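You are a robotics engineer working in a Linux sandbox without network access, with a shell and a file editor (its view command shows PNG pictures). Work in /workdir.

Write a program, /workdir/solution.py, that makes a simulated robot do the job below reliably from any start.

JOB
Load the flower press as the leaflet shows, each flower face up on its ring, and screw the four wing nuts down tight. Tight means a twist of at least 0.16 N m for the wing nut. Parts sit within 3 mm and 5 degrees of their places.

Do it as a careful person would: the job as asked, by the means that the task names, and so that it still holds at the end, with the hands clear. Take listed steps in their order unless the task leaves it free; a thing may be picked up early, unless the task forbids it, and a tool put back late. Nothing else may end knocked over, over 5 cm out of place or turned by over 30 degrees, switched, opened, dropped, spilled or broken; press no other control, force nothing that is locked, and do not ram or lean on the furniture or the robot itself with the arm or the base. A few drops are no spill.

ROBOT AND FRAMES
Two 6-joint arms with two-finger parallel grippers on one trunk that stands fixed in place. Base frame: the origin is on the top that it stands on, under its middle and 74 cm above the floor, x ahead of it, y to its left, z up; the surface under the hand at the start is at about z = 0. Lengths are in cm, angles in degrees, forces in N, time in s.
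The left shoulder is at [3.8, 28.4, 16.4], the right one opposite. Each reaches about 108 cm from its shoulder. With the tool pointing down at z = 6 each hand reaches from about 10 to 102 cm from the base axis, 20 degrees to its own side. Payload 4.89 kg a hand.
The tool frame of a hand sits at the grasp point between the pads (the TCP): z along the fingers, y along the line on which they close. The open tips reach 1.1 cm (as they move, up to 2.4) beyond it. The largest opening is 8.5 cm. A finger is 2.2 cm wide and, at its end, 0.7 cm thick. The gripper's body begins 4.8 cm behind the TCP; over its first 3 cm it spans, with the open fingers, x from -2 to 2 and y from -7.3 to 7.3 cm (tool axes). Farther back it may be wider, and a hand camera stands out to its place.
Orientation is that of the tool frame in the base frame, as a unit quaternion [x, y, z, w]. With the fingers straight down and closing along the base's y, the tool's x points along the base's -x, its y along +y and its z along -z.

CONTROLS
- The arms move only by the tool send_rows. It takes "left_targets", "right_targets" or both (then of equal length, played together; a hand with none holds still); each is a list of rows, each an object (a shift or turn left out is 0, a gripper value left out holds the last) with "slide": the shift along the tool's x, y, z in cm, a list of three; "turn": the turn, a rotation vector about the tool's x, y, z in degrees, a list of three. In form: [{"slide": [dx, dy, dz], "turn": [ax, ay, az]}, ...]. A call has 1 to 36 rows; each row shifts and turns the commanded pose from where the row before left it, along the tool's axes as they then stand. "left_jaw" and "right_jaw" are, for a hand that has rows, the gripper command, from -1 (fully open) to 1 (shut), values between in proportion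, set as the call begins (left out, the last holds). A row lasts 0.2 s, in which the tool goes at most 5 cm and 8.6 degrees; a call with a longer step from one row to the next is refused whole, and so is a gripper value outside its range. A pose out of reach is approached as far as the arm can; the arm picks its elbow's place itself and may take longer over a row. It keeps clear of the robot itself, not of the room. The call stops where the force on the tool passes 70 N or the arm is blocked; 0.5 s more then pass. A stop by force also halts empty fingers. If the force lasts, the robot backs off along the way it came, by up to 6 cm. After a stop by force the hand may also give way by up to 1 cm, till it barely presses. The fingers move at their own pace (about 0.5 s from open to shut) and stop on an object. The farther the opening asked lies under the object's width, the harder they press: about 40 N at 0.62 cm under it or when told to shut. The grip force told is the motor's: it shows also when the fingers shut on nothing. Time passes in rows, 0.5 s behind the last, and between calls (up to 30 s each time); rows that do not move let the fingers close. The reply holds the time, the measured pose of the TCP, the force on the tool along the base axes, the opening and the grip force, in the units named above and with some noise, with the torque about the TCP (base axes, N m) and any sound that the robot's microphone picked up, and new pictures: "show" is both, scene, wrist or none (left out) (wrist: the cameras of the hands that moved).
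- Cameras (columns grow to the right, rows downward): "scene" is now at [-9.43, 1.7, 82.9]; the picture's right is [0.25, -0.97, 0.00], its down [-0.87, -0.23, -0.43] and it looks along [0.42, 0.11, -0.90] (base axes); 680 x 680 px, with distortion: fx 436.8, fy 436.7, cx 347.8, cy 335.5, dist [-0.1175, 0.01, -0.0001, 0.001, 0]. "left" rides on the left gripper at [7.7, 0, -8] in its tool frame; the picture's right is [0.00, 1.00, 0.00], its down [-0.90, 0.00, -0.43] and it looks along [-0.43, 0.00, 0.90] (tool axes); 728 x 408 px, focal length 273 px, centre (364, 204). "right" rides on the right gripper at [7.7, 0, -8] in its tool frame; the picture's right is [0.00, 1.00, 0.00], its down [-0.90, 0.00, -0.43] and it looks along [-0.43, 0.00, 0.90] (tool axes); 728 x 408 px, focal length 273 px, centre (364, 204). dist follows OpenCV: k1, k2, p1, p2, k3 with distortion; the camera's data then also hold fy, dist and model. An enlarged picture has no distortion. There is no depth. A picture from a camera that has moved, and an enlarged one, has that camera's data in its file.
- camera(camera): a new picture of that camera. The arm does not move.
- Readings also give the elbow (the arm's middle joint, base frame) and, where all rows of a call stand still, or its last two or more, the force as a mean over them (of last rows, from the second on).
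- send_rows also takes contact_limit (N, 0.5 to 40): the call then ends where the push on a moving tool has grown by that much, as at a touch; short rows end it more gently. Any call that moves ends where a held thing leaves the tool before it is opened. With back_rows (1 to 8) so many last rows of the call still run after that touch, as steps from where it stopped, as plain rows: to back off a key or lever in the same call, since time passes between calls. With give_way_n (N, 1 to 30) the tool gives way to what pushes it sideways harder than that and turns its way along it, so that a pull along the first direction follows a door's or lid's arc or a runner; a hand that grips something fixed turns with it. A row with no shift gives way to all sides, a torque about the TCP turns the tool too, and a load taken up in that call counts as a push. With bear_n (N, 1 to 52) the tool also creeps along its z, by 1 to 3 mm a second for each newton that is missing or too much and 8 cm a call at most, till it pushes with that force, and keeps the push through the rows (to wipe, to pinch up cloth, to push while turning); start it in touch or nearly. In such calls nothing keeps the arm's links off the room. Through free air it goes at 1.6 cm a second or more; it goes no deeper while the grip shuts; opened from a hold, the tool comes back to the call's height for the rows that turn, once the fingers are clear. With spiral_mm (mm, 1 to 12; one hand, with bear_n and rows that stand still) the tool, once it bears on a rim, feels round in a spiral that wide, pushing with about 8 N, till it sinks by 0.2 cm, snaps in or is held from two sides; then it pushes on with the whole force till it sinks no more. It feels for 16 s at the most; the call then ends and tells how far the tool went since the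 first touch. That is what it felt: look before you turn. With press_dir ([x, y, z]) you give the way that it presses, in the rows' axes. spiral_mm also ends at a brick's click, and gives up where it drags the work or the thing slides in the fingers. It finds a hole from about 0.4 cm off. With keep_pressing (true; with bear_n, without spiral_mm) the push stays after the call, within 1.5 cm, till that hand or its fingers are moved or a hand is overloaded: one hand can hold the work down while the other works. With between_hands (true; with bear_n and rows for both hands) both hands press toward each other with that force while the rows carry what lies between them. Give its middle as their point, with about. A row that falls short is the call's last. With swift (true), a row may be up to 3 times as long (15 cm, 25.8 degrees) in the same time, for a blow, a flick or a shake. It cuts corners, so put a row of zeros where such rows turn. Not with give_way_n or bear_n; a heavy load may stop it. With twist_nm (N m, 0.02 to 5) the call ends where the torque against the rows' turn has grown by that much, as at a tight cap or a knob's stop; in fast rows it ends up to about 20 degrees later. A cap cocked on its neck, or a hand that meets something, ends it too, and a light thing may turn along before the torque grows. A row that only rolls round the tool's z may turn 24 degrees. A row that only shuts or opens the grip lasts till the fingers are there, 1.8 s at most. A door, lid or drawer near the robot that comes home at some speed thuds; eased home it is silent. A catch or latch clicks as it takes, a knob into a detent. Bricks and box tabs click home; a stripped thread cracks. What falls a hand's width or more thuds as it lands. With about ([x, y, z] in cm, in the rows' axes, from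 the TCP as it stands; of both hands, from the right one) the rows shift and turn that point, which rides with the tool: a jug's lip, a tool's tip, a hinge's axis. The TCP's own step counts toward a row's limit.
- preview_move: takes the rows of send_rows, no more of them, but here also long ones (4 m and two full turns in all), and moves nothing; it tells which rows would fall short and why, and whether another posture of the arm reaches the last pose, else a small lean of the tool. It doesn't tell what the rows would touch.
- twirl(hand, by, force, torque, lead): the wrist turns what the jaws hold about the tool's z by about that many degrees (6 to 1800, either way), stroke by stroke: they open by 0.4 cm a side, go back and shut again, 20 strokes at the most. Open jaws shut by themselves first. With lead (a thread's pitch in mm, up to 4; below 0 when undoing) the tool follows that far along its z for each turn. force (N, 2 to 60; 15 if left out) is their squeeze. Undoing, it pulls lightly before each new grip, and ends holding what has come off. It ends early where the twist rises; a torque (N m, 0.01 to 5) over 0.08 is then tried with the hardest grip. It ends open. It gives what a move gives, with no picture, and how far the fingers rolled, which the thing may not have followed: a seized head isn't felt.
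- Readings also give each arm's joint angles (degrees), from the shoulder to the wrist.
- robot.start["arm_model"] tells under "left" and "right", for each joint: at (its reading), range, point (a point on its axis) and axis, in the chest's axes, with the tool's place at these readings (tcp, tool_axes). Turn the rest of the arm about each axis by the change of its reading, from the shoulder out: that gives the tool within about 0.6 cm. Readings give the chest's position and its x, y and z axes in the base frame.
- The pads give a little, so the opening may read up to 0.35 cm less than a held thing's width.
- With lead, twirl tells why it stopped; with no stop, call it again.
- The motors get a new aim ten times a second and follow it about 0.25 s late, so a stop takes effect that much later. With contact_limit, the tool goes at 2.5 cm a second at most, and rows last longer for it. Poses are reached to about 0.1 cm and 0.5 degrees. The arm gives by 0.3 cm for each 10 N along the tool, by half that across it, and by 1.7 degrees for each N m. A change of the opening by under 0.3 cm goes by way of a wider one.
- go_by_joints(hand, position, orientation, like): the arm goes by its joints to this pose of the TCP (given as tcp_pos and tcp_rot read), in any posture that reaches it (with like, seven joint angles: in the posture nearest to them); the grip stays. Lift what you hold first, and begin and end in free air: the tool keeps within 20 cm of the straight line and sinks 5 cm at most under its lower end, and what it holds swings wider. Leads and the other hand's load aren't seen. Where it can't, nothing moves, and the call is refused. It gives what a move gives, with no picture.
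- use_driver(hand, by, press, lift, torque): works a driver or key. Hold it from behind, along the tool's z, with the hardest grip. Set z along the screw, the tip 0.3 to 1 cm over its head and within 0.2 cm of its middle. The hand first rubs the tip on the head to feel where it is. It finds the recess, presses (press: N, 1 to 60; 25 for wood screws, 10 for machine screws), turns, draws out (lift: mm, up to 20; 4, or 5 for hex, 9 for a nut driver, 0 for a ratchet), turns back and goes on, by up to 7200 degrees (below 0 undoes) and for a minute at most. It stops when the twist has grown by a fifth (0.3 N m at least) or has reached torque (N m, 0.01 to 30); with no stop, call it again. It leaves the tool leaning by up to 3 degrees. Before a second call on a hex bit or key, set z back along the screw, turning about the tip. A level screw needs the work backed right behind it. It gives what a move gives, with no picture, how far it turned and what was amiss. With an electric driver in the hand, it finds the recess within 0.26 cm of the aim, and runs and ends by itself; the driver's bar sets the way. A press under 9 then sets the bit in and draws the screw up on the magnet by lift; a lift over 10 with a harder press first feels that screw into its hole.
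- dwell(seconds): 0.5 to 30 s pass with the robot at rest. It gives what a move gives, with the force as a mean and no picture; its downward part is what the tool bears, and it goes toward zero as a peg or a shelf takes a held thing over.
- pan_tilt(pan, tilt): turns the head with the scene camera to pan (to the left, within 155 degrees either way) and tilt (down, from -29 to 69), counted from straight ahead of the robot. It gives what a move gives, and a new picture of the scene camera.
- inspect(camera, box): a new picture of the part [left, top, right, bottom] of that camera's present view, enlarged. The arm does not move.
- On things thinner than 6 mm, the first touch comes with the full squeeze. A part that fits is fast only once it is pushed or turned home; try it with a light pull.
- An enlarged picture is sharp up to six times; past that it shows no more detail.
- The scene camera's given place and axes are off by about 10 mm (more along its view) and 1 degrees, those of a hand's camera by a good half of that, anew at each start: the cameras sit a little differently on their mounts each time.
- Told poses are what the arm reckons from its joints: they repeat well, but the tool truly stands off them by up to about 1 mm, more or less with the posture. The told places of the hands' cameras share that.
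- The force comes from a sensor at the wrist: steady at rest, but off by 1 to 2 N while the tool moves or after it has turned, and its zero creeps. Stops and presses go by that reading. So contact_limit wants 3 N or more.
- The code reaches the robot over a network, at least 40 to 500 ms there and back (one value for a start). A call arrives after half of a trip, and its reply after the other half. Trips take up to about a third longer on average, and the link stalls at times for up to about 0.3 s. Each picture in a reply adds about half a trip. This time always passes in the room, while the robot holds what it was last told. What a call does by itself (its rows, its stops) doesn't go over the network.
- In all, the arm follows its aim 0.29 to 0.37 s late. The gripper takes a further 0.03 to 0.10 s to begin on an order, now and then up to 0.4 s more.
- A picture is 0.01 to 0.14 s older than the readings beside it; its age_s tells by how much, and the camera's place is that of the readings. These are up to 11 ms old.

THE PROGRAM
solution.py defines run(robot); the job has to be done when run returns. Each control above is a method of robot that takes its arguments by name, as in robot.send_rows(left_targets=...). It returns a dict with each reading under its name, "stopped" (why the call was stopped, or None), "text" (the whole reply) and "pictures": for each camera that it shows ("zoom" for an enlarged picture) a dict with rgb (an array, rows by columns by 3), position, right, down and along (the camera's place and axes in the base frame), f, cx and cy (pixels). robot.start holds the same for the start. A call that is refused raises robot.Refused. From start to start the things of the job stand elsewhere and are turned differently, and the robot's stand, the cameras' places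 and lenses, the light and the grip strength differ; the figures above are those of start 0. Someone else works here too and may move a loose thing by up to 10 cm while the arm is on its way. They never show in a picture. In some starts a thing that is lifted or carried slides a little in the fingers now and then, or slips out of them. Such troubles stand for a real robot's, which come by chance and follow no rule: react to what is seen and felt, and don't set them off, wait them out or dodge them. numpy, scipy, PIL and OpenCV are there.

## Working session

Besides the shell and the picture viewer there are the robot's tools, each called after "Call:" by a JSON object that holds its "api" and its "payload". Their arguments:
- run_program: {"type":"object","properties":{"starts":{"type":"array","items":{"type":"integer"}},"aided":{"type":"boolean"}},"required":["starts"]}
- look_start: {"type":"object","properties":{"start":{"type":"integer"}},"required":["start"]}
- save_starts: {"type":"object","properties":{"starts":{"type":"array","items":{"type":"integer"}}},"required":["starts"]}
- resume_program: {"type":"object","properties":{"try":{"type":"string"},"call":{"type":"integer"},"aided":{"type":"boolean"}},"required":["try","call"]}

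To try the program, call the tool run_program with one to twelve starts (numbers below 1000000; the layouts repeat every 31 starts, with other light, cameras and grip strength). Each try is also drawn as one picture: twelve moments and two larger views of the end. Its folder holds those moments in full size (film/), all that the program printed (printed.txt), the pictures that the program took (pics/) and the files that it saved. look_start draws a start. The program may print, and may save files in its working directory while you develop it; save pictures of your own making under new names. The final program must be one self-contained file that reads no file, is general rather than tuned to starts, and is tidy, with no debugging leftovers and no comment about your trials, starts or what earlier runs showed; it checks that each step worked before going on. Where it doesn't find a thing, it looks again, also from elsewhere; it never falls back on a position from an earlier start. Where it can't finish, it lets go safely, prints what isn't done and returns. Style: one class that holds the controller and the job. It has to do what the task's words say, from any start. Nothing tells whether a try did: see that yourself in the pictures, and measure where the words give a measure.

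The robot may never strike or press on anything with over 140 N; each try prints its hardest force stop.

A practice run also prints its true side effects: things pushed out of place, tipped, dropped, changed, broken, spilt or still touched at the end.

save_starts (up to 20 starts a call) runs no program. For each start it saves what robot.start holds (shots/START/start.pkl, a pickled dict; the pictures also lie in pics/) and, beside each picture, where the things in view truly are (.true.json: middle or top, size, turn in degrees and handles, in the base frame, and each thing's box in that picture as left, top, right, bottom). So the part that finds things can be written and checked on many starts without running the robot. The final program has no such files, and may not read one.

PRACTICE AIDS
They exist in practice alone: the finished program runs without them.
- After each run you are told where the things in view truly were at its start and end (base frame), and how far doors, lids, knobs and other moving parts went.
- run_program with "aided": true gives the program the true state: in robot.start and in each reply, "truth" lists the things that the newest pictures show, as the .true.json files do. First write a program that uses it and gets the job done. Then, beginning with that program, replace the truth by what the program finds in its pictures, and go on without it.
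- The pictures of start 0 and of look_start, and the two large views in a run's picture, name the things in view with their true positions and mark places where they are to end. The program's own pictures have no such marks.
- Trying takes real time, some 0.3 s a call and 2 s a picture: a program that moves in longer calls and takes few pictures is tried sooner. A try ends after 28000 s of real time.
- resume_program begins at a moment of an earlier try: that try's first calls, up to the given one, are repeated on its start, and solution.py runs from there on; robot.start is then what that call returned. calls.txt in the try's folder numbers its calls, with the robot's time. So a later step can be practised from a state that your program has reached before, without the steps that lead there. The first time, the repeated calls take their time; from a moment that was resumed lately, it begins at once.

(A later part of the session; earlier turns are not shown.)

```bash
cd /workdir; cat src/00_head.py src/10_geom.py src/15_clear.py src/20_motion.py
```

```text
"""Loads the flower press: pad, daisies, pad, gerbera, pad, top board, washers, wing nuts."""
from contextlib import suppress
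from functools import partial
from itertools import combinations, product
from types import SimpleNamespace

import cv2
import numpy as np
from scipy import ndimage
from scipy.optimize import least_squares
from scipy.spatial.transform import Rotation

UP = np.array([0.0, 0.0, 1.0])
ORIGIN = (0.0, 0.0, 0.0)
NO_LOAD = np.zeros((0, 4))
OTHER = {"left": "right", "right": "left"}
CORNERS = ((1, 1), (1, -1), (-1, -1), (-1, 1))
CROSSWISE = ((1, 1), (-1, -1), (1, -1), (-1, 1))

# Sizes of the parts, in cm.
BASE_HALF, BASE_TOP, BEVEL = 8.0, 1.8, 0.13
BOLT_OFFSET, BOLT_TOP, BOLT_TIP_RADIUS = 6.2, 7.7, 0.3
BLOCK_HALF, BLOCK_TOP = 4.5, 2.5
PAD_HALF, PAD_SIDE_HALF, PAD_THICK = 7.4, 4.2, 0.7
RING_OFFSET, RING_RADIUS, MIDDLE_RING_RADIUS = 2.915, 2.245, 2.955
BOARD_HALF, BOARD_THICK, BOARD_RING_RADIUS = 8.0, 1.2, 4.09
FLOWER_THICK, HEART_HEIGHT, FLOWER_TOP = 0.5, 0.3, 2.3
WASHER_RADIUS, WASHER_HOLE, WASHER_THICK, WASHER_TOP, WASHER_SPACING = 1.2, 0.42, 0.2, 2.0, 5.0
BOSS_HEIGHT, BOSS_RADIUS, BORE_RADIUS, THREAD_PITCH = 1.0, 0.72, 0.43, 0.125
POT_RADIUS, POT_TOP = 7.0, 13.0
LEAFLET_HALF, LEAFLET_LENGTH, LEAFLET_SLOPE = 21.0, 33.0, 54.0

# Parts that are gripped from above: their width between the fingers, how far under that the fingers are told
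# to go, how far the finger tips reach below the face that is measured, that face's height above the part's
# foot, and the heights that the part may lie on.
GRIPS = {
    "daisy": SimpleNamespace(width=4.0, squeeze=0.11, depth=0.5, face=HEART_HEIGHT, rests=(2.0, 0, 1.0)),
    "gerbera": SimpleNamespace(width=5.44, squeeze=0.11, depth=0.5, face=HEART_HEIGHT, rests=(2.0, 0, 1.0)),
    "board": SimpleNamespace(width=3.0, squeeze=3.0, depth=-0.6, face=BOARD_THICK, rests=(BLOCK_TOP, 0)),
    "washer": SimpleNamespace(width=2.4, squeeze=0.4, depth=0.6, face=WASHER_THICK, rests=(1.8, 0, 0.8)),
    "nut": SimpleNamespace(width=3.85, squeeze=0.55, depth=0.0, face=BOSS_HEIGHT, rests=(0, 0.8)),
}
FLOWERS = ("daisy", "gerbera")
# Pinching a pad: the openings of the fingers, and the slope in degrees at which it is carried.
SCOOP_OPENING, LOWER_OPENING, PAD_DEPTH, PAD_LIFT = 4.0, 2.8, 1.6, 24.0
# Twists on a wing nut in N m: the one aimed at, and the least that counts as tight with a margin.
AIMED_TWIST, LEAST_TWIST = 0.26, 0.21
NUT_OPENING = 4.8
TRIES = 6

# The room that each thing takes: middles and half sizes of boxes, from the middle of its upper face.
BOXES = {
    "stack": [((0, 0, -3), (8, 8, 3))],
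    "bolts": [((6.2 * x, 6.2 * y, 3), (0.4, 0.4, 2.9)) for x, y in CORNERS],
    "pad": [((0, 0, -2), half) for half in ((7.4, 4.2, 2), (4.2, 7.4, 2), (6.2, 6.2, 2))],
    "block": [((0, 0, -2), (4.5, 4.5, 2))],
    "board": [((0, 0, -2), (8, 8, 2)), ((0, 0, 1.5), (1.5, 1.5, 1.5))],
    "daisy": [((0, 0, -1.5), (2, 2, 1.5))],
    "gerbera": [((0, 0, -1.5), (2.7, 2.7, 1.5))],
    "washer": [((0, 0, -1), (1.2, 1.2, 1))],
    "nut": [((0, 0, 0), (1.9, 0.9, 1.5))],
    "lid": [((0, 0, 1.5), (1.5, 1.5, 1.5))],
    "fitted nut": [((0, 0, 0), (1.9, 1.9, 1.2))],
    "pot": [((0, 0, -6), (7.5, 7.5, 8))],
    "leaflet": [((16.5, 0, -1), (17.5, 22, 1.5))],
    "wall": [((20, 0, 0), (20, 200, 200))],
}

# Colours are log(red / green) and log(blue / green).
TABLE_COLOUR = (-0.21, -0.16)
LIGHTER, GREENER = (1, 1, 1), (-1, 1, 0)
# Which of x, y, z and the turns about them a fit may change.
LEVEL, FLOATING, FREE = [0, 1, 5], [0, 1, 2, 5], [0, 1, 2, 3, 4, 5]


class FlowerPress:
    """Controller and job. Poses are 4x4 matrices in the base frame, in cm."""

    def __init__(self, robot):
        self.robot = robot
        self.now = dict(robot.start)
        self.arms = {hand: self.read_arm(hand) for hand in ("left", "right")}
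        self.things = []
        self.press = {}
        self.stack = self.bolts = self.rail = self.held = None
        self.level = BASE_TOP
        self.pad_shift = np.eye(4)
        self.busy = "left"
        self.load = {hand: NO_LOAD for hand in self.arms}
        pictures = robot.start["pictures"]
        self.mounts = {hand: np.linalg.inv(self.pose(hand)) @ self.told_pose(pictures[hand]) for hand in self.arms}
        self.corrections = {camera: np.eye(4) for camera in pictures}
        self.gains = {camera: np.ones(3) for camera in pictures}
        for camera, picture in pictures.items():
            self.balance_colours(camera, picture)
        self.whole = {camera: self.view(camera, picture) for camera, picture in pictures.items()}
        self.models = self.make_models()
        self.finders = {"pad": self.find_pads, "board": self.find_boards, "daisy": self.find_daisies,
                        "gerbera": self.find_gerberas, "washer": self.find_washers, "nut": self.find_nuts}

    # ------------------------------------------------------------ geometry

    @staticmethod
    def frame(position=(0, 0, 0), rotation=None):
        pose = np.eye(4)
        pose[:3, 3] = position
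        if rotation is not None:
            pose[:3, :3] = rotation
        return pose

    @staticmethod
    def spin(axis, degrees):
        return cv2.Rodrigues(np.asarray(axis, float) * np.radians(degrees))[0]

    @staticmethod
    def apply(pose, points):
        return np.asarray(points, float) @ pose[:3, :3].T + pose[:3, 3]

    @staticmethod
    def wrap(angle, period=360.0):
        return (angle + period / 2) % period - period / 2

    @staticmethod
    def yaw_of(pose):
        return np.degrees(np.arctan2(pose[1, 0], pose[0, 0]))

    @staticmethod
    def angle_about(axis, start, end):
        start, end = start - axis * (axis @ start), end - axis * (axis @ end)
        return np.degrees(np.arctan2(axis @ np.cross(start, end), start @ end))

    @staticmethod
    def gap(start, end):
        """Distance and angle from one pose to another."""
        turn = Rotation.from_matrix(start[:3, :3].T @ end[:3, :3]).magnitude()
        return np.linalg.norm(end[:3, 3] - start[:3, 3]), np.degrees(turn)

    @staticmethod
    def coordinates(pose):
        """Position, and rotation vector in degrees."""
        return np.r_[pose[:3, 3], Rotation.from_matrix(pose[:3, :3]).as_rotvec(degrees=True)]

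    def flat(self, position, yaw=0.0):
        return self.frame(position, self.spin(UP, yaw))

    def shifted(self, pose, shift):
        return self.frame(shift) @ pose

    def pointing_down(self, position, yaw=0.0, lean=0.0):
        """Tool pose with the fingers down; the camera looks toward yaw, more so with lean."""
        return self.frame(position, self.spin(UP, yaw) @ self.spin((0, 1, 0), 180 - lean))

    def between(self, start, end, share):
        turn = Rotation.from_matrix(start[:3, :3].T @ end[:3, :3]).as_rotvec()
        return self.frame(start[:3, 3] + share * (end[:3, 3] - start[:3, 3]),
                          start[:3, :3] @ cv2.Rodrigues(turn * share)[0])

    @staticmethod
    def tip_reach(opening):
        """How far the finger tips stand beyond the TCP."""
        return 2.4 - 0.93 * (5.715 - np.sqrt(5.715 ** 2 - (opening / 2 - 0.5) ** 2))

    # ---------------------------------------------------------- kinematics

    def read_arm(self, hand):
        model = self.robot.start["arm_model"][hand]
        real = [i for i, axis in enumerate(model["axis"]) if any(axis)]
        chest = self.frame(self.now["chest position"], np.array(self.now["chest axes"]).T)
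        axes = np.array(model["axis"])[real] @ chest[:3, :3].T
        axes /= np.linalg.norm(axes, axis=1, keepdims=True)
        points = self.apply(chest, np.array(model["point"])[real])
        tool_axes = Rotation.from_matrix(np.array(model["tool_axes"]).T).as_matrix()
        tool = chest @ self.frame(model["tcp"], tool_axes)
        wrist = points[5] + axes[5] * (axes[5] @ (points[4] - points[5]))
        elbow_cap = points[2] + axes[1] * (axes[1] @ (points[1] - points[2]))
        outward = (points[4] - points[3]) / np.linalg.norm(points[4] - points[3])
        onward = (wrist - points[4]) / np.linalg.norm(wrist - points[4])
        links = [(0, points[0], points[1] + 0.1 * (points[1] - points[0]), 6.5),
                 (1, points[1], elbow_cap, 6.0), (2, points[2], points[3], 4.5),
                 (3, points[3] - 4 * outward, points[4], 4.2), (4, points[4] - 4 * onward, wrist, 4.2),
                 (5, wrist - 4 * tool[:3, 2], tool[:3, 3] - 11.5 * tool[:3, 2], 4.0)]
        return SimpleNamespace(real=real, at=np.array(model["at"])[real], axes=axes, points=points, tool=tool,
                               limits=np.array(model["range"])[real], wrist=wrist, links=links)

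    def joints(self, hand):
        return np.array(self.now[hand + "_joint angles"], float)[self.arms[hand].real]

    def link_moves(self, hand, joints):
        arm, move, moves = self.arms[hand], np.eye(4), []
        for axis, point, turn in zip(arm.axes, arm.points, joints - arm.at):
            rotation = self.spin(axis, turn)
            move = move @ self.frame(point - rotation @ point, rotation)
            moves.append(move)
        return moves

    def forward(self, hand, joints):
        return self.link_moves(hand, joints)[-1] @ self.arms[hand].tool

    def inverse(self, hand, pose):
        """Joint angles for a tool pose in the elbow-up posture, or None where there are none."""
        arm = self.arms[hand]
        foot, normal = arm.points[0], arm.axes[1]
        move = pose @ np.linalg.inv(arm.tool)
        wrist = self.apply(move, arm.wrist) - foot
        offset, radius = (arm.wrist - foot) @ normal, np.hypot(*wrist[:2])
        if radius < abs(offset) + 2.5:
            return None
        pan = self.angle_about(UP, normal, wrist) + np.degrees(np.arccos(offset / radius))
        rotation = self.spin(UP, -pan) @ move[:3, :3]
        roll_axis = rotation @ arm.axes[5]
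        if abs(roll_axis @ normal) > 0.96:
            return None
        pitch = self.angle_about(normal, np.cross(normal, arm.axes[5]), np.cross(normal, roll_axis))
        pitched = self.spin(normal, pitch)
        swing = self.angle_about(pitched @ arm.axes[4], pitched @ arm.axes[5], roll_axis)
        swung = pitched @ self.spin(arm.axes[4], swing)
        roll = self.angle_about(roll_axis, swung @ arm.tool[:3, 0], rotation @ arm.tool[:3, 0])
        end = foot + self.spin(UP, -pan) @ wrist + pitched @ (arm.points[3] - arm.wrist)
        upper, fore, span = (v - normal * (v @ normal) for v in (
            arm.points[2] - arm.points[1], arm.points[3] - arm.points[2], end - arm.points[1]))
        cosine = (span @ span - upper @ upper - fore @ fore) / (2 * np.linalg.norm(upper) * np.linalg.norm(fore))
        if abs(cosine) > 0.97:
            return None
        bent = self.angle_about(normal, upper, fore)
        bend = np.sign(bent) * np.degrees(np.arccos(cosine)) - bent
        lift = self.angle_about(normal, upper + self.spin(normal, bend) @ fore, span)
        turns = np.array([pan * arm.axes[0][2], lift, bend * np.sign(arm.axes[2] @ normal),
                          (pitch - lift - bend) * np.sign(arm.axes[3] @ normal), swing, roll])
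        middle = arm.limits.mean(axis=1)
        joints = middle + self.wrap(arm.at + turns - middle)
        inside = (joints > arm.limits[:, 0] + 4) & (joints < arm.limits[:, 1] - 4)
        return joints if inside.all() else None

    # ----------------------------------------------------------- clearance

    def boxes(self, ignore):
        """Moves into the frames of the things' boxes, and the boxes' half sizes."""
        boxes = [(np.linalg.inv(thing.pose @ self.frame(middle)), half) for thing in self.things
                 if not any(thing is other for other in ignore) for middle, half in BOXES[thing.kind]]
        boxes.append((self.frame((0, 0, 50)), (200, 200, 50 - 3 * any(other == "table" for other in ignore))))
        return [np.array(part) for part in zip(*boxes)]

    def spheres(self, hand, joints, opening):
        """Rows of x, y, z, radius that cover the upper arm, the rest of the arm, and the hand with its load."""
        arm, moves, parts = self.arms[hand], self.link_moves(hand, joints), []
        for link, start, end, radius in arm.links:
            points = np.linspace(start, end, int(np.linalg.norm(end - start) / 3) + 2)
            parts.append(np.c_[self.apply(moves[link], points), np.full(len(points), radius)])
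        half = opening / 2
        tool = [(0, 0, -7.5, 2.8), (7.7, 0, -8.5, 2.4), (5, 0, -10.5, 2.0)]
        for side in (-1, 1):
            tool += [(0, side * (4.5 + opening / 10), -6.5, 2.0), (0, side * (half + 1.2), -3.0, 1.5),
                     (0, side * (half + 0.3), self.tip_reach(opening) - 1.2, 1.1)]
        tool = np.vstack([tool, self.load[hand]])
        tool[:, :3] = self.apply(moves[-1] @ arm.tool, tool[:, :3])
        return np.vstack(parts[:2]), np.vstack(parts[2:]), tool

    @staticmethod
    def sphere_gap(first, second):
        distance = np.linalg.norm(first[:, None, :3] - second[None, :, :3], axis=2)
        return (distance - first[:, None, 3] - second[None, :, 3]).min()

    def clearance(self, hand, poses, opening=None, ignore=(), give_up=-np.inf):
        """Least gap between the arm and all else over a run of poses; -inf if it can't follow them.

        ignore holds things to leave out; with "table" that too, and with "parked" the other arm counts as parked.
        """
        opening = self.width(hand) if opening is None else opening
        other = OTHER[hand]
        parked = any(item == "parked" for item in ignore)
        posture = self.inverse(other, self.parking(other)) if parked else self.joints(other)
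        others = np.vstack(self.spheres(other, posture, self.width(other)))
        posts = np.array([(*foot[:2], z, radius) for foot, radius, top in (
            (self.arms[hand].points[0], 7.0, 18), (self.arms[other].points[0], 7.0, 18), ((0, 0), 5.0, 80))
            for z in range(2, top, 4)])
        into, halves = self.boxes(ignore)
        least, last = np.inf, None
        for pose in poses:
            joints = self.inverse(hand, pose)
            if joints is None or (last is not None and np.abs(joints - last).max() > 45):
                return -np.inf
            last = joints
            upper, arm, tool = self.spheres(hand, joints, opening)
            moving = np.vstack([arm, tool])
            far_end = np.vstack([arm[-12:], tool])
            least = min(least, self.sphere_gap(np.vstack([upper, moving]), others) - 1.5,
                        self.sphere_gap(far_end, np.vstack([posts, upper])) - 1.0,
                        self.sphere_gap(np.vstack([upper, arm]), posts[posts[:, 3] < 6]) - 1.0)
            out = np.abs(moving[:, :3] @ into[:, :3, :3].transpose(0, 2, 1) + into[:, None, :3, 3]) - halves[:, None]
            distance = np.linalg.norm(np.maximum(out, 0), axis=2) + np.minimum(out.max(axis=2), 0)
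            least = min(least, (distance - moving[:, 3]).min())
            if least <= give_up:
                break
        return least

    def line(self, *poses):
        """Poses at short steps along straight lines through the given ones."""
        steps = [poses[0]]
        for start, end in zip(poses, poses[1:]):
            distance, angle = self.gap(start, end)
            count = int(max(distance / 3, angle / 7)) + 1
            steps += [self.between(start, end, (i + 1) / count) for i in range(count)]
        return steps

    def sweep(self, hand, start, end):
        """Poses on the way that turns all joints evenly from one pose to another."""
        first, last = self.inverse(hand, start), self.inverse(hand, end)
        if first is None or last is None:
            return [start, end]
        count = int(max(np.abs(last - first).max() / 6, self.gap(start, end)[0] / 3.5)) + 1
        errors = [np.linalg.inv(self.forward(hand, joints)) @ pose for joints, pose in ((first, start), (last, end))]
        return [self.forward(hand, first + share * (last - first)) @ self.between(*errors, share)
                for share in np.linspace(0, 1, count + 1)]

    def detours(self, hand, start, goal):
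        """Runs of poses from start to goal, from the most direct to the highest and widest."""
        foot = self.arms[hand].points[0]
        for wide, height in sorted(product((0, 10, 20), (0, 14, 20, 27, 36)), key=sum):
            first, last = (self.shifted(pose, UP * max(0, height - pose[2, 3])) for pose in (start, goal))
            for way in (self.line, partial(self.sweep, hand)):
                middle = way(first, last)
                if wide:
                    halfway = middle[len(middle) // 2]
                    outward = (halfway[:3, 3] - foot) * (1, 1, 0)
                    halfway = self.shifted(halfway, outward * wide / np.linalg.norm(outward))
                    middle = way(first, halfway) + way(halfway, last)[1:]
                yield self.line(start, first)[:-1] + middle + self.line(last, goal)[1:]
        ends = [self.shifted(pose, UP * max(0, 14 - pose[2, 3])) for pose in (start, goal)]
        joints = [self.inverse(hand, pose) for pose in ends]
        if joints[0] is not None and joints[1] is not None:
            for offset in np.random.default_rng(0).normal(0, 25, (60, 6)):
                via = self.forward(hand, np.mean(joints, axis=0) + offset)
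                if via[2, 3] > 15:
                    yield (self.line(start, ends[0])[:-1] + self.sweep(hand, ends[0], via)[:-1]
                           + self.sweep(hand, via, ends[1]) + self.line(ends[1], goal)[1:])

    def route(self, hand, start, goal, opening=None, ignore=()):
        """A clear run of poses from start to goal, or None."""
        ends = [self.clearance(hand, [pose], opening, ignore) for pose in (start, goal)]
        if not np.isfinite(ends).all():
            return None
        ample, least, best = min(1.5, min(ends) - 0.2), min(0.2, min(ends) - 0.3), None
        for poses in self.detours(hand, start, goal):
            room = self.clearance(hand, poses, opening, ignore, least)
            if room >= ample:
                return poses
            if room > least:
                least, best = room, poses
        return best

    def in_view(self, hand, pose, point):
        """How far the arm at a pose stays from the head camera's line of sight to a point."""
        camera = self.whole["scene"].told[:3, 3]
        sight = np.c_[np.linspace(point, camera, 30)[4:], np.zeros(26)]
        return self.sphere_gap(sight, np.vstack(self.spheres(hand, self.inverse(hand, pose), 1.0)[:2]))

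    # -------------------------------------------------------------- motion

    @staticmethod
    def require(condition, trouble):
        if not condition:
            raise RuntimeError(trouble)

    def call(self, control, **arguments):
        reply = getattr(self.robot, control)(**arguments)
        self.now.update(reply)
        return reply

    def pose(self, hand):
        return self.frame(self.now[hand + "_tcp_pos"], Rotation.from_quat(self.now[hand + "_tcp_rot"]).as_matrix())

    def width(self, hand):
        return self.now[hand + "_width"]

    def rows(self, start, poses, step, swing):
        rows = []
        for end in poses:
            distance, angle = self.gap(start, end)
            count = int(max(1, np.ceil(distance / step), np.ceil(angle / swing)))
            last = start
            for i in range(1, count + 1):
                pose = self.between(start, end, i / count)
                change = np.linalg.inv(last) @ pose
                turn = Rotation.from_matrix(change[:3, :3]).as_rotvec(degrees=True)
                rows.append({"slide": change[:3, 3].tolist(), "turn": turn.tolist()})
                last = pose
            start = end
        return rows

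    def move(self, hand, *poses, step=3.0, swing=8.0, opening=None, **options):
        """Takes the tool along straight lines through the poses; returns why it stopped, if it did."""
        rows = self.rows(self.pose(hand), poses, step, swing)
        if opening is not None:
            options[hand + "_jaw"] = self.jaw_value(opening)
        for first in range(0, len(rows), 36):
            stopped = self.call("send_rows", **{hand + "_targets": rows[first:first + 36]}, **options)["stopped"]
            if stopped:
                return stopped
        return None

    @staticmethod
    def jaw_value(opening):
        return float(np.clip(1 - opening / 4.25, -1, 1))

    def set_jaws(self, hand, opening):
        for _ in range(3):
            reply = self.call("send_rows", **{hand + "_targets": [{}], hand + "_jaw": self.jaw_value(opening)})
            if not reply["stopped"]:
                break
        return self.width(hand)

    def roll(self, hand, degrees, step=23.0, sink=0.0, **options):
        """Turns the tool about its own axis; clockwise for a tool that points down."""
        count = int(np.ceil(abs(degrees) / step))
        row = {"turn": [0, 0, degrees / count], "slide": [0, 0, sink / count]}
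        return self.call("send_rows", **{hand + "_targets": [row] * count}, **options)["stopped"]

    def slide(self, hand, shift, step=1.0, **options):
        """Shifts the commanded pose along the base axes and leaves its orientation alone."""
        count = int(np.clip(np.ceil(np.linalg.norm(shift) / step), 1, 36))
        row = {"slide": (self.pose(hand)[:3, :3].T @ np.asarray(shift, float) / count).tolist()}
        return self.call("send_rows", **{hand + "_targets": [row] * count}, **options)["stopped"]

    def settle(self, hand, position, within=0.04, tries=5):
        """Nudges the TCP until it stands at position; the joints stick a little."""
        for _ in range(tries):
            error = np.asarray(position) - self.pose(hand)[:3, 3]
            if np.linalg.norm(error * (1, 1, 0.5)) <= within:
                return
            self.slide(hand, 0.8 * error)

    def travel(self, hand, goal, opening=None):
        """Goes to a pose in free air by a clear route."""
        self.busy = hand
        for _ in range(3):
            poses = self.route(hand, self.pose(hand), goal, max(self.width(hand), opening or 0))
            self.require(poses, f"the {hand} hand has no clear way to {goal[:3, 3].round()}")
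            kept = [pose for last, pose in zip(poses, poses[1:]) if max(self.gap(last, pose)) > 0.01] or [goal]
            stopped = self.move(hand, *kept, step=4.5, swing=8.4, opening=opening)
            distance, angle = self.gap(self.pose(hand), goal)
            if not stopped and distance < 1.0 and angle < 3:
                return
            if stopped and not ("left the tool" in stopped and self.still_held(hand)):
                break
        raise RuntimeError(f"the {hand} hand did not get to {goal[:3, 3].round()}: {stopped or 'it fell short'}")

    def viewpoint(self, hand, target, height, yaw=0.0, slant=0.0):
        """Tool pose that puts the camera at a height, looking at target, slant degrees off the vertical."""
        axes = self.spin(UP, yaw) @ self.spin((0, 1, 0), 180 - slant) @ self.spin(UP, 90)
        position = np.asarray(target, float) - axes[:, 2] * (height - target[2]) / -axes[2, 2]
        return self.frame(position, axes) @ np.linalg.inv(self.mounts[hand] @ self.corrections[hand])
```

```bash
cd /workdir; cat src/30_vision.py src/35_find.py
```

```text
    # ------------------------------------------------------------ pictures

    @staticmethod
    def colours(rgb):
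        """Lightness, redness and blueness, all as logarithms."""
        logs = np.log(rgb + 3)
        return logs.mean(axis=-1), logs[..., 0] - logs[..., 1], logs[..., 2] - logs[..., 1]

    def balance_colours(self, camera, picture):
        """Takes a camera's colour cast from the green table top."""
        light, red, blue = self.colours(cv2.GaussianBlur(picture["rgb"].astype(np.float32), (0, 0), 1.0))
        green = (red < -0.08) & (blue < 0.1) & (blue - red < 0.25) & (light > 3.6)
        if green.mean() > 0.05:
            self.gains[camera] = np.exp([TABLE_COLOUR[0] - np.median(red[green]), 0,
                                         TABLE_COLOUR[1] - np.median(blue[green])])

    def told_pose(self, picture):
        axes = np.array([picture["right"], picture["down"], picture["along"]]).T
        return self.frame(picture["position"], Rotation.from_matrix(axes).as_matrix())

    def view(self, camera, picture):
        """A picture in balanced colours, with its camera's corrected pose."""
        rgb = cv2.GaussianBlur((picture["rgb"] * self.gains[camera]).astype(np.float32), (0, 0), 0.6)
        told = self.told_pose(picture)
        return SimpleNamespace(camera=camera, rgb=rgb, told=told, pose=told @ self.corrections[camera],
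                               f=picture["f"], centre=np.array([picture["cx"], picture["cy"]]) - 0.5,
                               lens=picture.get("dist", (0, 0))[:2])

    def look(self, camera):
        self.whole[camera] = self.view(camera, self.call("camera", camera=camera)["pictures"][camera])
        return self.whole[camera]

    def zoom(self, camera, middle, radius):
        """An enlarged picture of what lies within radius of a point."""
        whole = self.whole[camera]
        whole.pose = (whole.told if camera == "scene" else self.pose(camera) @ self.mounts[camera]) @ self.corrections[camera]
        size = np.array(whole.rgb.shape[1::-1])
        depth = self.apply(np.linalg.inv(whole.pose), middle)[2]
        half = size / size[1] * np.clip(whole.f * radius / depth, size[1] / 12, size[1] / 2)
        centre = np.clip(self.project(whole, middle), half, size - half)
        box = [int(round(value)) for value in (*(centre - half), *(centre + half))]
        return self.view(camera, self.call("inspect", camera=camera, box=box)["pictures"]["zoom"])

    def project(self, view, points):
        local = self.apply(np.linalg.inv(view.pose), points)
        plane = local[..., :2] / np.maximum(local[..., 2:], 1e-3)
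        square = np.minimum((plane ** 2).sum(axis=-1, keepdims=True), 2.5)
        return view.f * plane * (1 + view.lens[0] * square + view.lens[1] * square ** 2) + view.centre

    def sample(self, view, points):
        """The colours at a 2-D array of places; nan outside the picture."""
        pixels = np.clip(self.project(view, points), -9, 9999).astype(np.float32)
        return cv2.remap(view.rgb, pixels[..., 0], pixels[..., 1], cv2.INTER_LINEAR,
                         borderMode=cv2.BORDER_CONSTANT, borderValue=(np.nan,) * 3)

    def chart(self, view, pose, half, cell):
        """The picture laid out on the xy plane of pose, with a mask for each colour."""
        steps = np.arange(-round(half / cell), round(half / cell) + 1) * cell
        local = np.stack([*np.meshgrid(steps, steps, indexing="ij"), np.zeros((len(steps),) * 2)], axis=-1)
        places = self.apply(pose, local)
        rgb = self.sample(view, places)
        light, red, blue = self.colours(rgb)
        return SimpleNamespace(
            pose=pose, cell=cell, places=places, seen=np.isfinite(light), light=np.nan_to_num(light, nan=4.5),
            rgb=np.nan_to_num(rgb, nan=90),
            green=(red < -0.1) & (blue < -0.03) & (blue > -0.45) & (blue - red < 0.22),
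            blue=(red < -0.1) & (blue - red >= 0.22),
            wood=(red > 0.1) & (red < 0.38) & (blue < -0.2) & (blue > -0.58),
            brown=(red >= 0.3) & (blue < -0.12) & (blue > -0.7),
            yellow=(blue <= -0.58) & (red < 0.4),
            brass=blue < -0.75,
            pink=(red > 0.65) & (blue > 0.1),
            grey=(np.abs(red) < 0.11) & (blue > -0.17) & (blue < 0.13))

    def table_chart(self, view, height):
        """A coarse chart of what a picture shows of the level at that height."""
        axis, camera = view.pose[:3, 2], view.pose[:3, 3]
        middle = camera + axis * (camera[2] - height) / max(-axis[2], 0.5)
        return self.chart(view, self.flat((*middle[:2], height)), min(1.3 * camera[2], 62), 0.16)

    @staticmethod
    def grid(chart, half):
        steps = np.arange(-round(half / chart.cell), round(half / chart.cell) + 1) * chart.cell
        return np.meshgrid(steps, steps, indexing="ij")

    @staticmethod
    def cover(mask, shape):
        """For each cell, the mean of mask under a shape centred there."""
        return cv2.filter2D(mask.astype(np.float32), -1, shape.astype(np.float32) / shape.sum(),
                            borderType=cv2.BORDER_CONSTANT)

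    def band(self, chart, mask, inner, outer):
        radius = np.hypot(*self.grid(chart, outer))
        return self.cover(mask, (radius >= inner) & (radius <= outer))

    @staticmethod
    def peaks(chart, score, least, apart):
        """Cells of the best scores, no two nearer than apart."""
        score, found = score.copy(), []
        while score.max() > least and len(found) < 10:
            cell = np.unravel_index(score.argmax(), score.shape)
            found.append(cell)
            score[np.linalg.norm(chart.places - chart.places[cell], axis=2) < apart] = -np.inf
        return found

    def best_turns(self, chart, score_at, half, turns, least, apart):
        """Poses where score_at(x, y), given a turned grid, is best."""
        x, y = self.grid(chart, half)
        scores = np.array([score_at(x * np.cos(a) + y * np.sin(a), y * np.cos(a) - x * np.sin(a))
                           for a in np.radians(turns)])
        return [self.frame(chart.places[cell], chart.pose[:3, :3] @ self.spin(UP, turns[scores[:, *cell].argmax()]))
                for cell in self.peaks(chart, scores.max(axis=0), least, apart)]

    @staticmethod
    def dark_lines(chart):
        size = int(0.4 / chart.cell) * 2 + 1
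        closed = cv2.morphologyEx(chart.light, cv2.MORPH_CLOSE, np.ones((size, size), np.uint8))
        return np.clip((closed - chart.light - 0.04) / 0.12, 0, 1)

    # ------------------------------------------------------- model fitting

    @staticmethod
    def circles(centres, radius, mix, depth=None, count=36):
        """Model curve: a dark line, or with depth the rim of a part that thick (of a hole, if radius < 0).

        mix weighs red, green and blue so that the sum rises from the part to what lies behind it.
        """
        angles = np.linspace(0, 2 * np.pi, count, endpoint=False)
        normals = np.c_[np.cos(angles), np.sin(angles), np.zeros(count)]
        points = np.vstack([np.asarray(centre, float) + radius * normals for centre in centres])
        return SimpleNamespace(points=points, normals=np.tile(normals, (len(centres), 1)), mix=mix, depth=depth)

    def square(self, half, mix, depth):
        side = np.c_[np.full(20, half), np.linspace(0.8 - half, half - 0.8, 20), np.full(20, -BEVEL)]
        turns = [self.spin(UP, 90 * k).T for k in range(4)]
        return SimpleNamespace(points=np.vstack([side @ turn for turn in turns]), mix=mix, depth=depth,
                               normals=np.vstack([np.tile(turn[0], (20, 1)) for turn in turns]))

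    def make_models(self):
        """Curves that each part shows, in the frame of the middle of its upper face."""
        corners = np.c_[CORNERS, np.zeros(4)]
        return {
            "pad": [self.circles(corners * RING_OFFSET, RING_RADIUS, LIGHTER),
                    self.circles([ORIGIN], MIDDLE_RING_RADIUS, LIGHTER)],
            "board": [self.circles([ORIGIN], BOARD_RING_RADIUS, LIGHTER, count=72),
                      self.square(BOARD_HALF, GREENER, BOARD_THICK - 2 * BEVEL)],
            "base": [self.square(BASE_HALF, GREENER, BASE_TOP - 2 * BEVEL)],
            "daisy": [self.circles([ORIGIN], 0.54, (0, 0, 1), 0)],
            "gerbera": [self.circles([ORIGIN], 0.73, (1, -1, 0), 0)],
            "washer": [self.circles([ORIGIN], WASHER_RADIUS, (0, 0, -1), 0, 48),
                       self.circles([ORIGIN], -WASHER_HOLE, (0, 0, -1), 0, 24)],
        }

    def trace(self, view, model, pose, reach):
        """Searches across a model's curves; gives their points, normals and the rays to what was found."""
        steps = np.linspace(-reach, reach, 41)
        step, found = steps[1] - steps[0], [np.zeros((0, 3, 3))]
        camera = self.apply(np.linalg.inv(pose), view.pose[:3, 3])
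        pixel = np.linalg.norm(camera) / view.f
        for curve in model:
            side_shows = ((camera - curve.points) * curve.normals).sum(axis=1) > 0
            points = curve.points - np.outer(side_shows, UP * (curve.depth or 0))
            profiles = self.sample(view, self.apply(
                pose, points[:, None] + steps[:, None] * curve.normals[:, None])) @ np.array(curve.mix, float)
            seen = np.isfinite(profiles).all(axis=1)
            if not seen.any():
                continue
            order, blur = (2, max(0.05, pixel)) if curve.depth is None else (1, pixel)
            response = ndimage.gaussian_filter1d(profiles[seen], max(1.0, blur / step), axis=1, order=order,
                                                 mode="nearest")
            best = response[:, 1:-1].argmax(axis=1) + 1
            before, peak, after = (response[np.arange(len(best)), best + k] for k in (-1, 0, 1))
            offset = steps[best] + step * np.clip((before - after) / np.minimum(
                2 * (before - 2 * peak + after), -1e-9), -1, 1)
            points, normals = points[seen], curve.normals[seen]
            rays = self.apply(np.linalg.inv(view.pose) @ pose, points + offset[:, None] * normals)
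            found.append(np.stack([points, normals, rays], axis=1)[peak > max(0.3 * np.percentile(peak, 70), 0)])
        return np.vstack(found).transpose(1, 0, 2)

    def misfit(self, traced, camera, pose):
        """How far each traced point lies off its curve, in cm."""
        points, normals, rays = traced
        local = np.linalg.inv(pose) @ camera
        rays = rays @ local[:3, :3].T
        hits = local[:3, 3] + rays * ((points[:, 2] - local[2, 3]) / rays[:, 2])[:, None]
        return ((hits - points) * normals).sum(axis=1)

    def nudged(self, pose, change):
        """pose after a shift (cm) and a turn (degrees) along its own axes."""
        return pose @ self.frame(change[:3], cv2.Rodrigues(np.radians(change[3:6]))[0])

    def fit(self, views, name, pose, free=LEVEL, reaches=(0.7, 0.4, 0.2, 0.15)):
        """Fits a model's pose to pictures; also gives the share of its curves that was found there."""
        model, free = self.models[name], np.eye(6)[free]
        for reach in reaches:
            traces = [self.trace(view, model, pose, reach) for view in views]
            if sum(len(traced[0]) for traced in traces) < 12:
                return pose, 0.0

            def errors(change):
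                moved = self.nudged(pose, change @ free)
                return np.concatenate([self.misfit(traced, view.pose, moved) for traced, view in zip(traces, views)])

            solved = least_squares(errors, np.zeros(len(free)), loss="cauchy", f_scale=reach / 6, max_nfev=25)
            pose = self.nudged(pose, solved.x @ free)
        total = len(views) * sum(len(curve.points) for curve in model)
        return pose, (np.abs(solved.fun) < reaches[-1] / 3).sum() / total

    # ------------------------------------------------------------- finders

    def find_rings(self, chart):
        """Rough poses of the ring patterns of pads in a chart."""
        blue = self.band(chart, chart.blue, 0, 6.5) > 0.55
        lines = cv2.GaussianBlur(self.dark_lines(chart), (0, 0), 1.0)

        def score(x, y):
            rings = np.abs(np.hypot(np.abs(x) - RING_OFFSET, np.abs(y) - RING_OFFSET) - RING_RADIUS) < 0.15
            return (self.cover(lines, rings) - self.cover(lines, np.hypot(x, y) < 6)) * blue

        return self.best_turns(chart, score, 6, range(0, 90, 6), 0.08, 9)

    def find_pads(self, view, height=BLOCK_TOP + PAD_THICK):
        """Poses of the upper faces of pads that lie near that height."""
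        fits = [self.fit([view], "pad", pose, FLOATING) for pose in self.find_rings(self.table_chart(view, height))]
        return [pose for pose, share in fits if share > 0.55]

    def find_boards(self, view, height=BLOCK_TOP + BOARD_THICK):
        chart = self.table_chart(view, height)
        lines = self.dark_lines(chart)
        ring = self.band(chart, lines, BOARD_RING_RADIUS - 0.2, BOARD_RING_RADIUS + 0.2)
        score = (ring - self.band(chart, lines, 4.7, 6)) * (self.band(chart, chart.wood, 4.7, 7.5) > 0.6)
        fits = []
        for cell in self.peaks(chart, score, 0.12, 9):
            near = self.chart(view, self.flat(chart.places[cell]), 11.5, 0.16)
            x, y = self.grid(near, 11.5)
            turns = np.radians(np.arange(0, 90, 2))
            inside = [near.wood[np.maximum(np.abs(x * np.cos(a) + y * np.sin(a)),
                                           np.abs(y * np.cos(a) - x * np.sin(a))) < BOARD_HALF].mean() for a in turns]
            pose = self.flat(chart.places[cell], np.degrees(turns[np.argmax(inside)]))
            fits.append(self.fit([view], "board", pose, FLOATING))
        return [pose for pose, share in fits if share > 0.5]

    def find_bases(self, view):
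        chart = self.table_chart(view, BASE_TOP)
        plain = self.band(chart, self.dark_lines(chart), 0, 4.5) < 0.03

        def score(x, y):
            size = np.maximum(np.abs(x), np.abs(y))
            return plain * (self.cover(chart.wood, size < BASE_HALF - 0.3)
                            + self.cover(chart.green, (size > BASE_HALF + 0.5) & (size < BASE_HALF + 1.5)) / 2)

        poses = self.best_turns(chart, score, 13.5, range(-45, 45, 4), 1.1, 12)
        fits = [self.fit([view], "base", pose, FLOATING, (1.0, 0.6, 0.4, 0.3)) for pose in poses]
        return [pose for pose, share in fits if share > 0.4]

    @staticmethod
    def paper(chart):
        """Mask of the leaflet with its drawings, and of the wall."""
        bright = chart.grey & (chart.light > np.median(chart.light[chart.green]) + 0.1 if chart.green.any() else True)
        labels, _ = ndimage.label(ndimage.binary_closing(bright, iterations=int(0.35 / chart.cell)))
        large = np.bincount(labels.ravel()) * chart.cell ** 2 > 80
        large[0] = False
        rest, _ = ndimage.label(~large[labels] & chart.seen)
        table = np.bincount(rest.ravel(), chart.green.ravel()) * chart.cell ** 2 > 15
        table[0] = False
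        return ~table[rest] & chart.seen

    def find_daisies(self, view, height=FLOWER_TOP):
        chart = self.table_chart(view, height)
        score = np.minimum(self.band(chart, chart.yellow, 0, 0.4), self.band(chart, chart.grey, 0.85, 1.4))
        score -= self.band(chart, chart.grey, 2.3, 3.0)
        return [self.flat(chart.places[cell]) for cell in self.peaks(chart, score, 0.45, 3)]

    def find_gerberas(self, view, height=FLOWER_TOP):
        chart = self.table_chart(view, height)
        score = self.band(chart, chart.pink, 1.0, 2.3) - self.band(chart, chart.pink, 3.0, 3.6)
        return [self.flat(chart.places[cell]) for cell in self.peaks(chart, score, 0.6, 4)]

    def find_washers(self, view, height=WASHER_TOP):
        chart = self.table_chart(view, height)
        ground = chart.green | chart.wood | chart.brown | chart.blue
        score = (np.minimum(self.band(chart, chart.grey, 0.6, 1.0), self.band(chart, ground, 1.6, 2.1))
                 - self.band(chart, chart.yellow, 0, 0.5))
        ring = self.band(chart, chart.light, 0.6, 1.0)
        score *= ring > np.maximum(self.band(chart, chart.light, 0, 0.2) + 0.08,
                                   self.band(chart, chart.light, 1.6, 2.1) + 0.15)
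        score *= self.band(chart, chart.light ** 2, 0.6, 1.0) - ring ** 2 < 0.15 ** 2
        return [self.flat(chart.places[cell]) for cell in self.peaks(chart, score, 0.65, 2.2)]

    def find_nuts(self, view, height=BOSS_HEIGHT):
        chart = self.table_chart(view, height)
        yellow = chart.yellow & (self.band(chart, chart.grey, 0, 1.5) < 0.45)
        labels, count = ndimage.label(ndimage.binary_dilation(yellow, iterations=2))
        poses = []
        for label in range(1, count + 1):
            blob = yellow & (labels == label)
            places = chart.places[blob]
            if 1.0 < len(places) * chart.cell ** 2 < 9 and chart.brass[blob].mean() > 0.15:
                wings = np.linalg.eigh(np.cov(places[:, :2].T))[1][:, 1]
                poses.append(self.flat(places.mean(axis=0), np.degrees(np.arctan2(wings[1], wings[0]))))
        return poses

    def find_flat_ring(self, view, pose, inner, outer, within):
        """The middle of a flat metal ring or disc near a pose, and how well it shows."""
        cell = 0.015
        chart = self.chart(view, pose, within + outer + 0.1, cell)
        blur = max(1.2, 0.7 * self.gap(view.pose, pose)[0] / view.f / cell)
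        slopes = ndimage.gaussian_gradient_magnitude(np.log(chart.rgb + 20), blur, axes=(0, 1))
        edges = np.minimum(slopes.max(axis=2) * blur / 0.03, 1)
        rims = np.mean([self.band(chart, edges, radius - cell, radius + cell) for radius in (inner, outer) if radius], axis=0)
        score = rims - self.band(chart, edges, inner and inner + 0.07, outer - 0.07)
        score *= np.linalg.norm(chart.places - pose[:3, 3], axis=2) < within
        best = np.unravel_index(score.argmax(), score.shape)
        return self.frame(chart.places[best], pose[:3, :3]), score[best]

    @staticmethod
    def table_top(chart):
        """Mask of the green table with all that stands on it."""
        labels, _ = ndimage.label(chart.green)
        large = np.bincount(labels.ravel()) * chart.cell ** 2 > 60
        large[0] = False
        hull = np.zeros(labels.shape, np.uint8)
        if large.any():
            cv2.fillConvexPoly(hull, cv2.convexHull(np.argwhere(large[labels])[:, ::-1].astype(np.int32)), 1)
        return hull > 0

    def find_pots(self, view):
        chart = self.table_chart(view, POT_TOP)
        score = self.band(chart, chart.brown, 0, POT_RADIUS)
        return [self.flat(chart.places[cell]) for cell in self.peaks(chart, score, 0.85, 3 * POT_RADIUS)]

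    def find_leaflets(self, view):
        """Poses of the leaflet's face, from the middle of its foot line."""
        chart = self.table_chart(view, 0)
        paper = self.paper(chart)

        def score(x, y):
            behind, within = (x > 0) & (x < 2), np.abs(y) < LEAFLET_HALF
            ends = behind & ~within & (np.abs(y) < LEAFLET_HALF + 4)
            return (self.cover(paper, behind & within) + self.cover(chart.green, ends) / 2
                    + self.cover(chart.green | chart.wood | chart.brown, (x > -2) & (x <= 0) & within))

        feet = self.best_turns(chart, score, LEAFLET_HALF + 4, range(-24, 25, 2), 1.8, 200)
        return [self.nudged(foot, (0, 0, 0, 0, -LEAFLET_SLOPE, 0)) for foot in feet]
```

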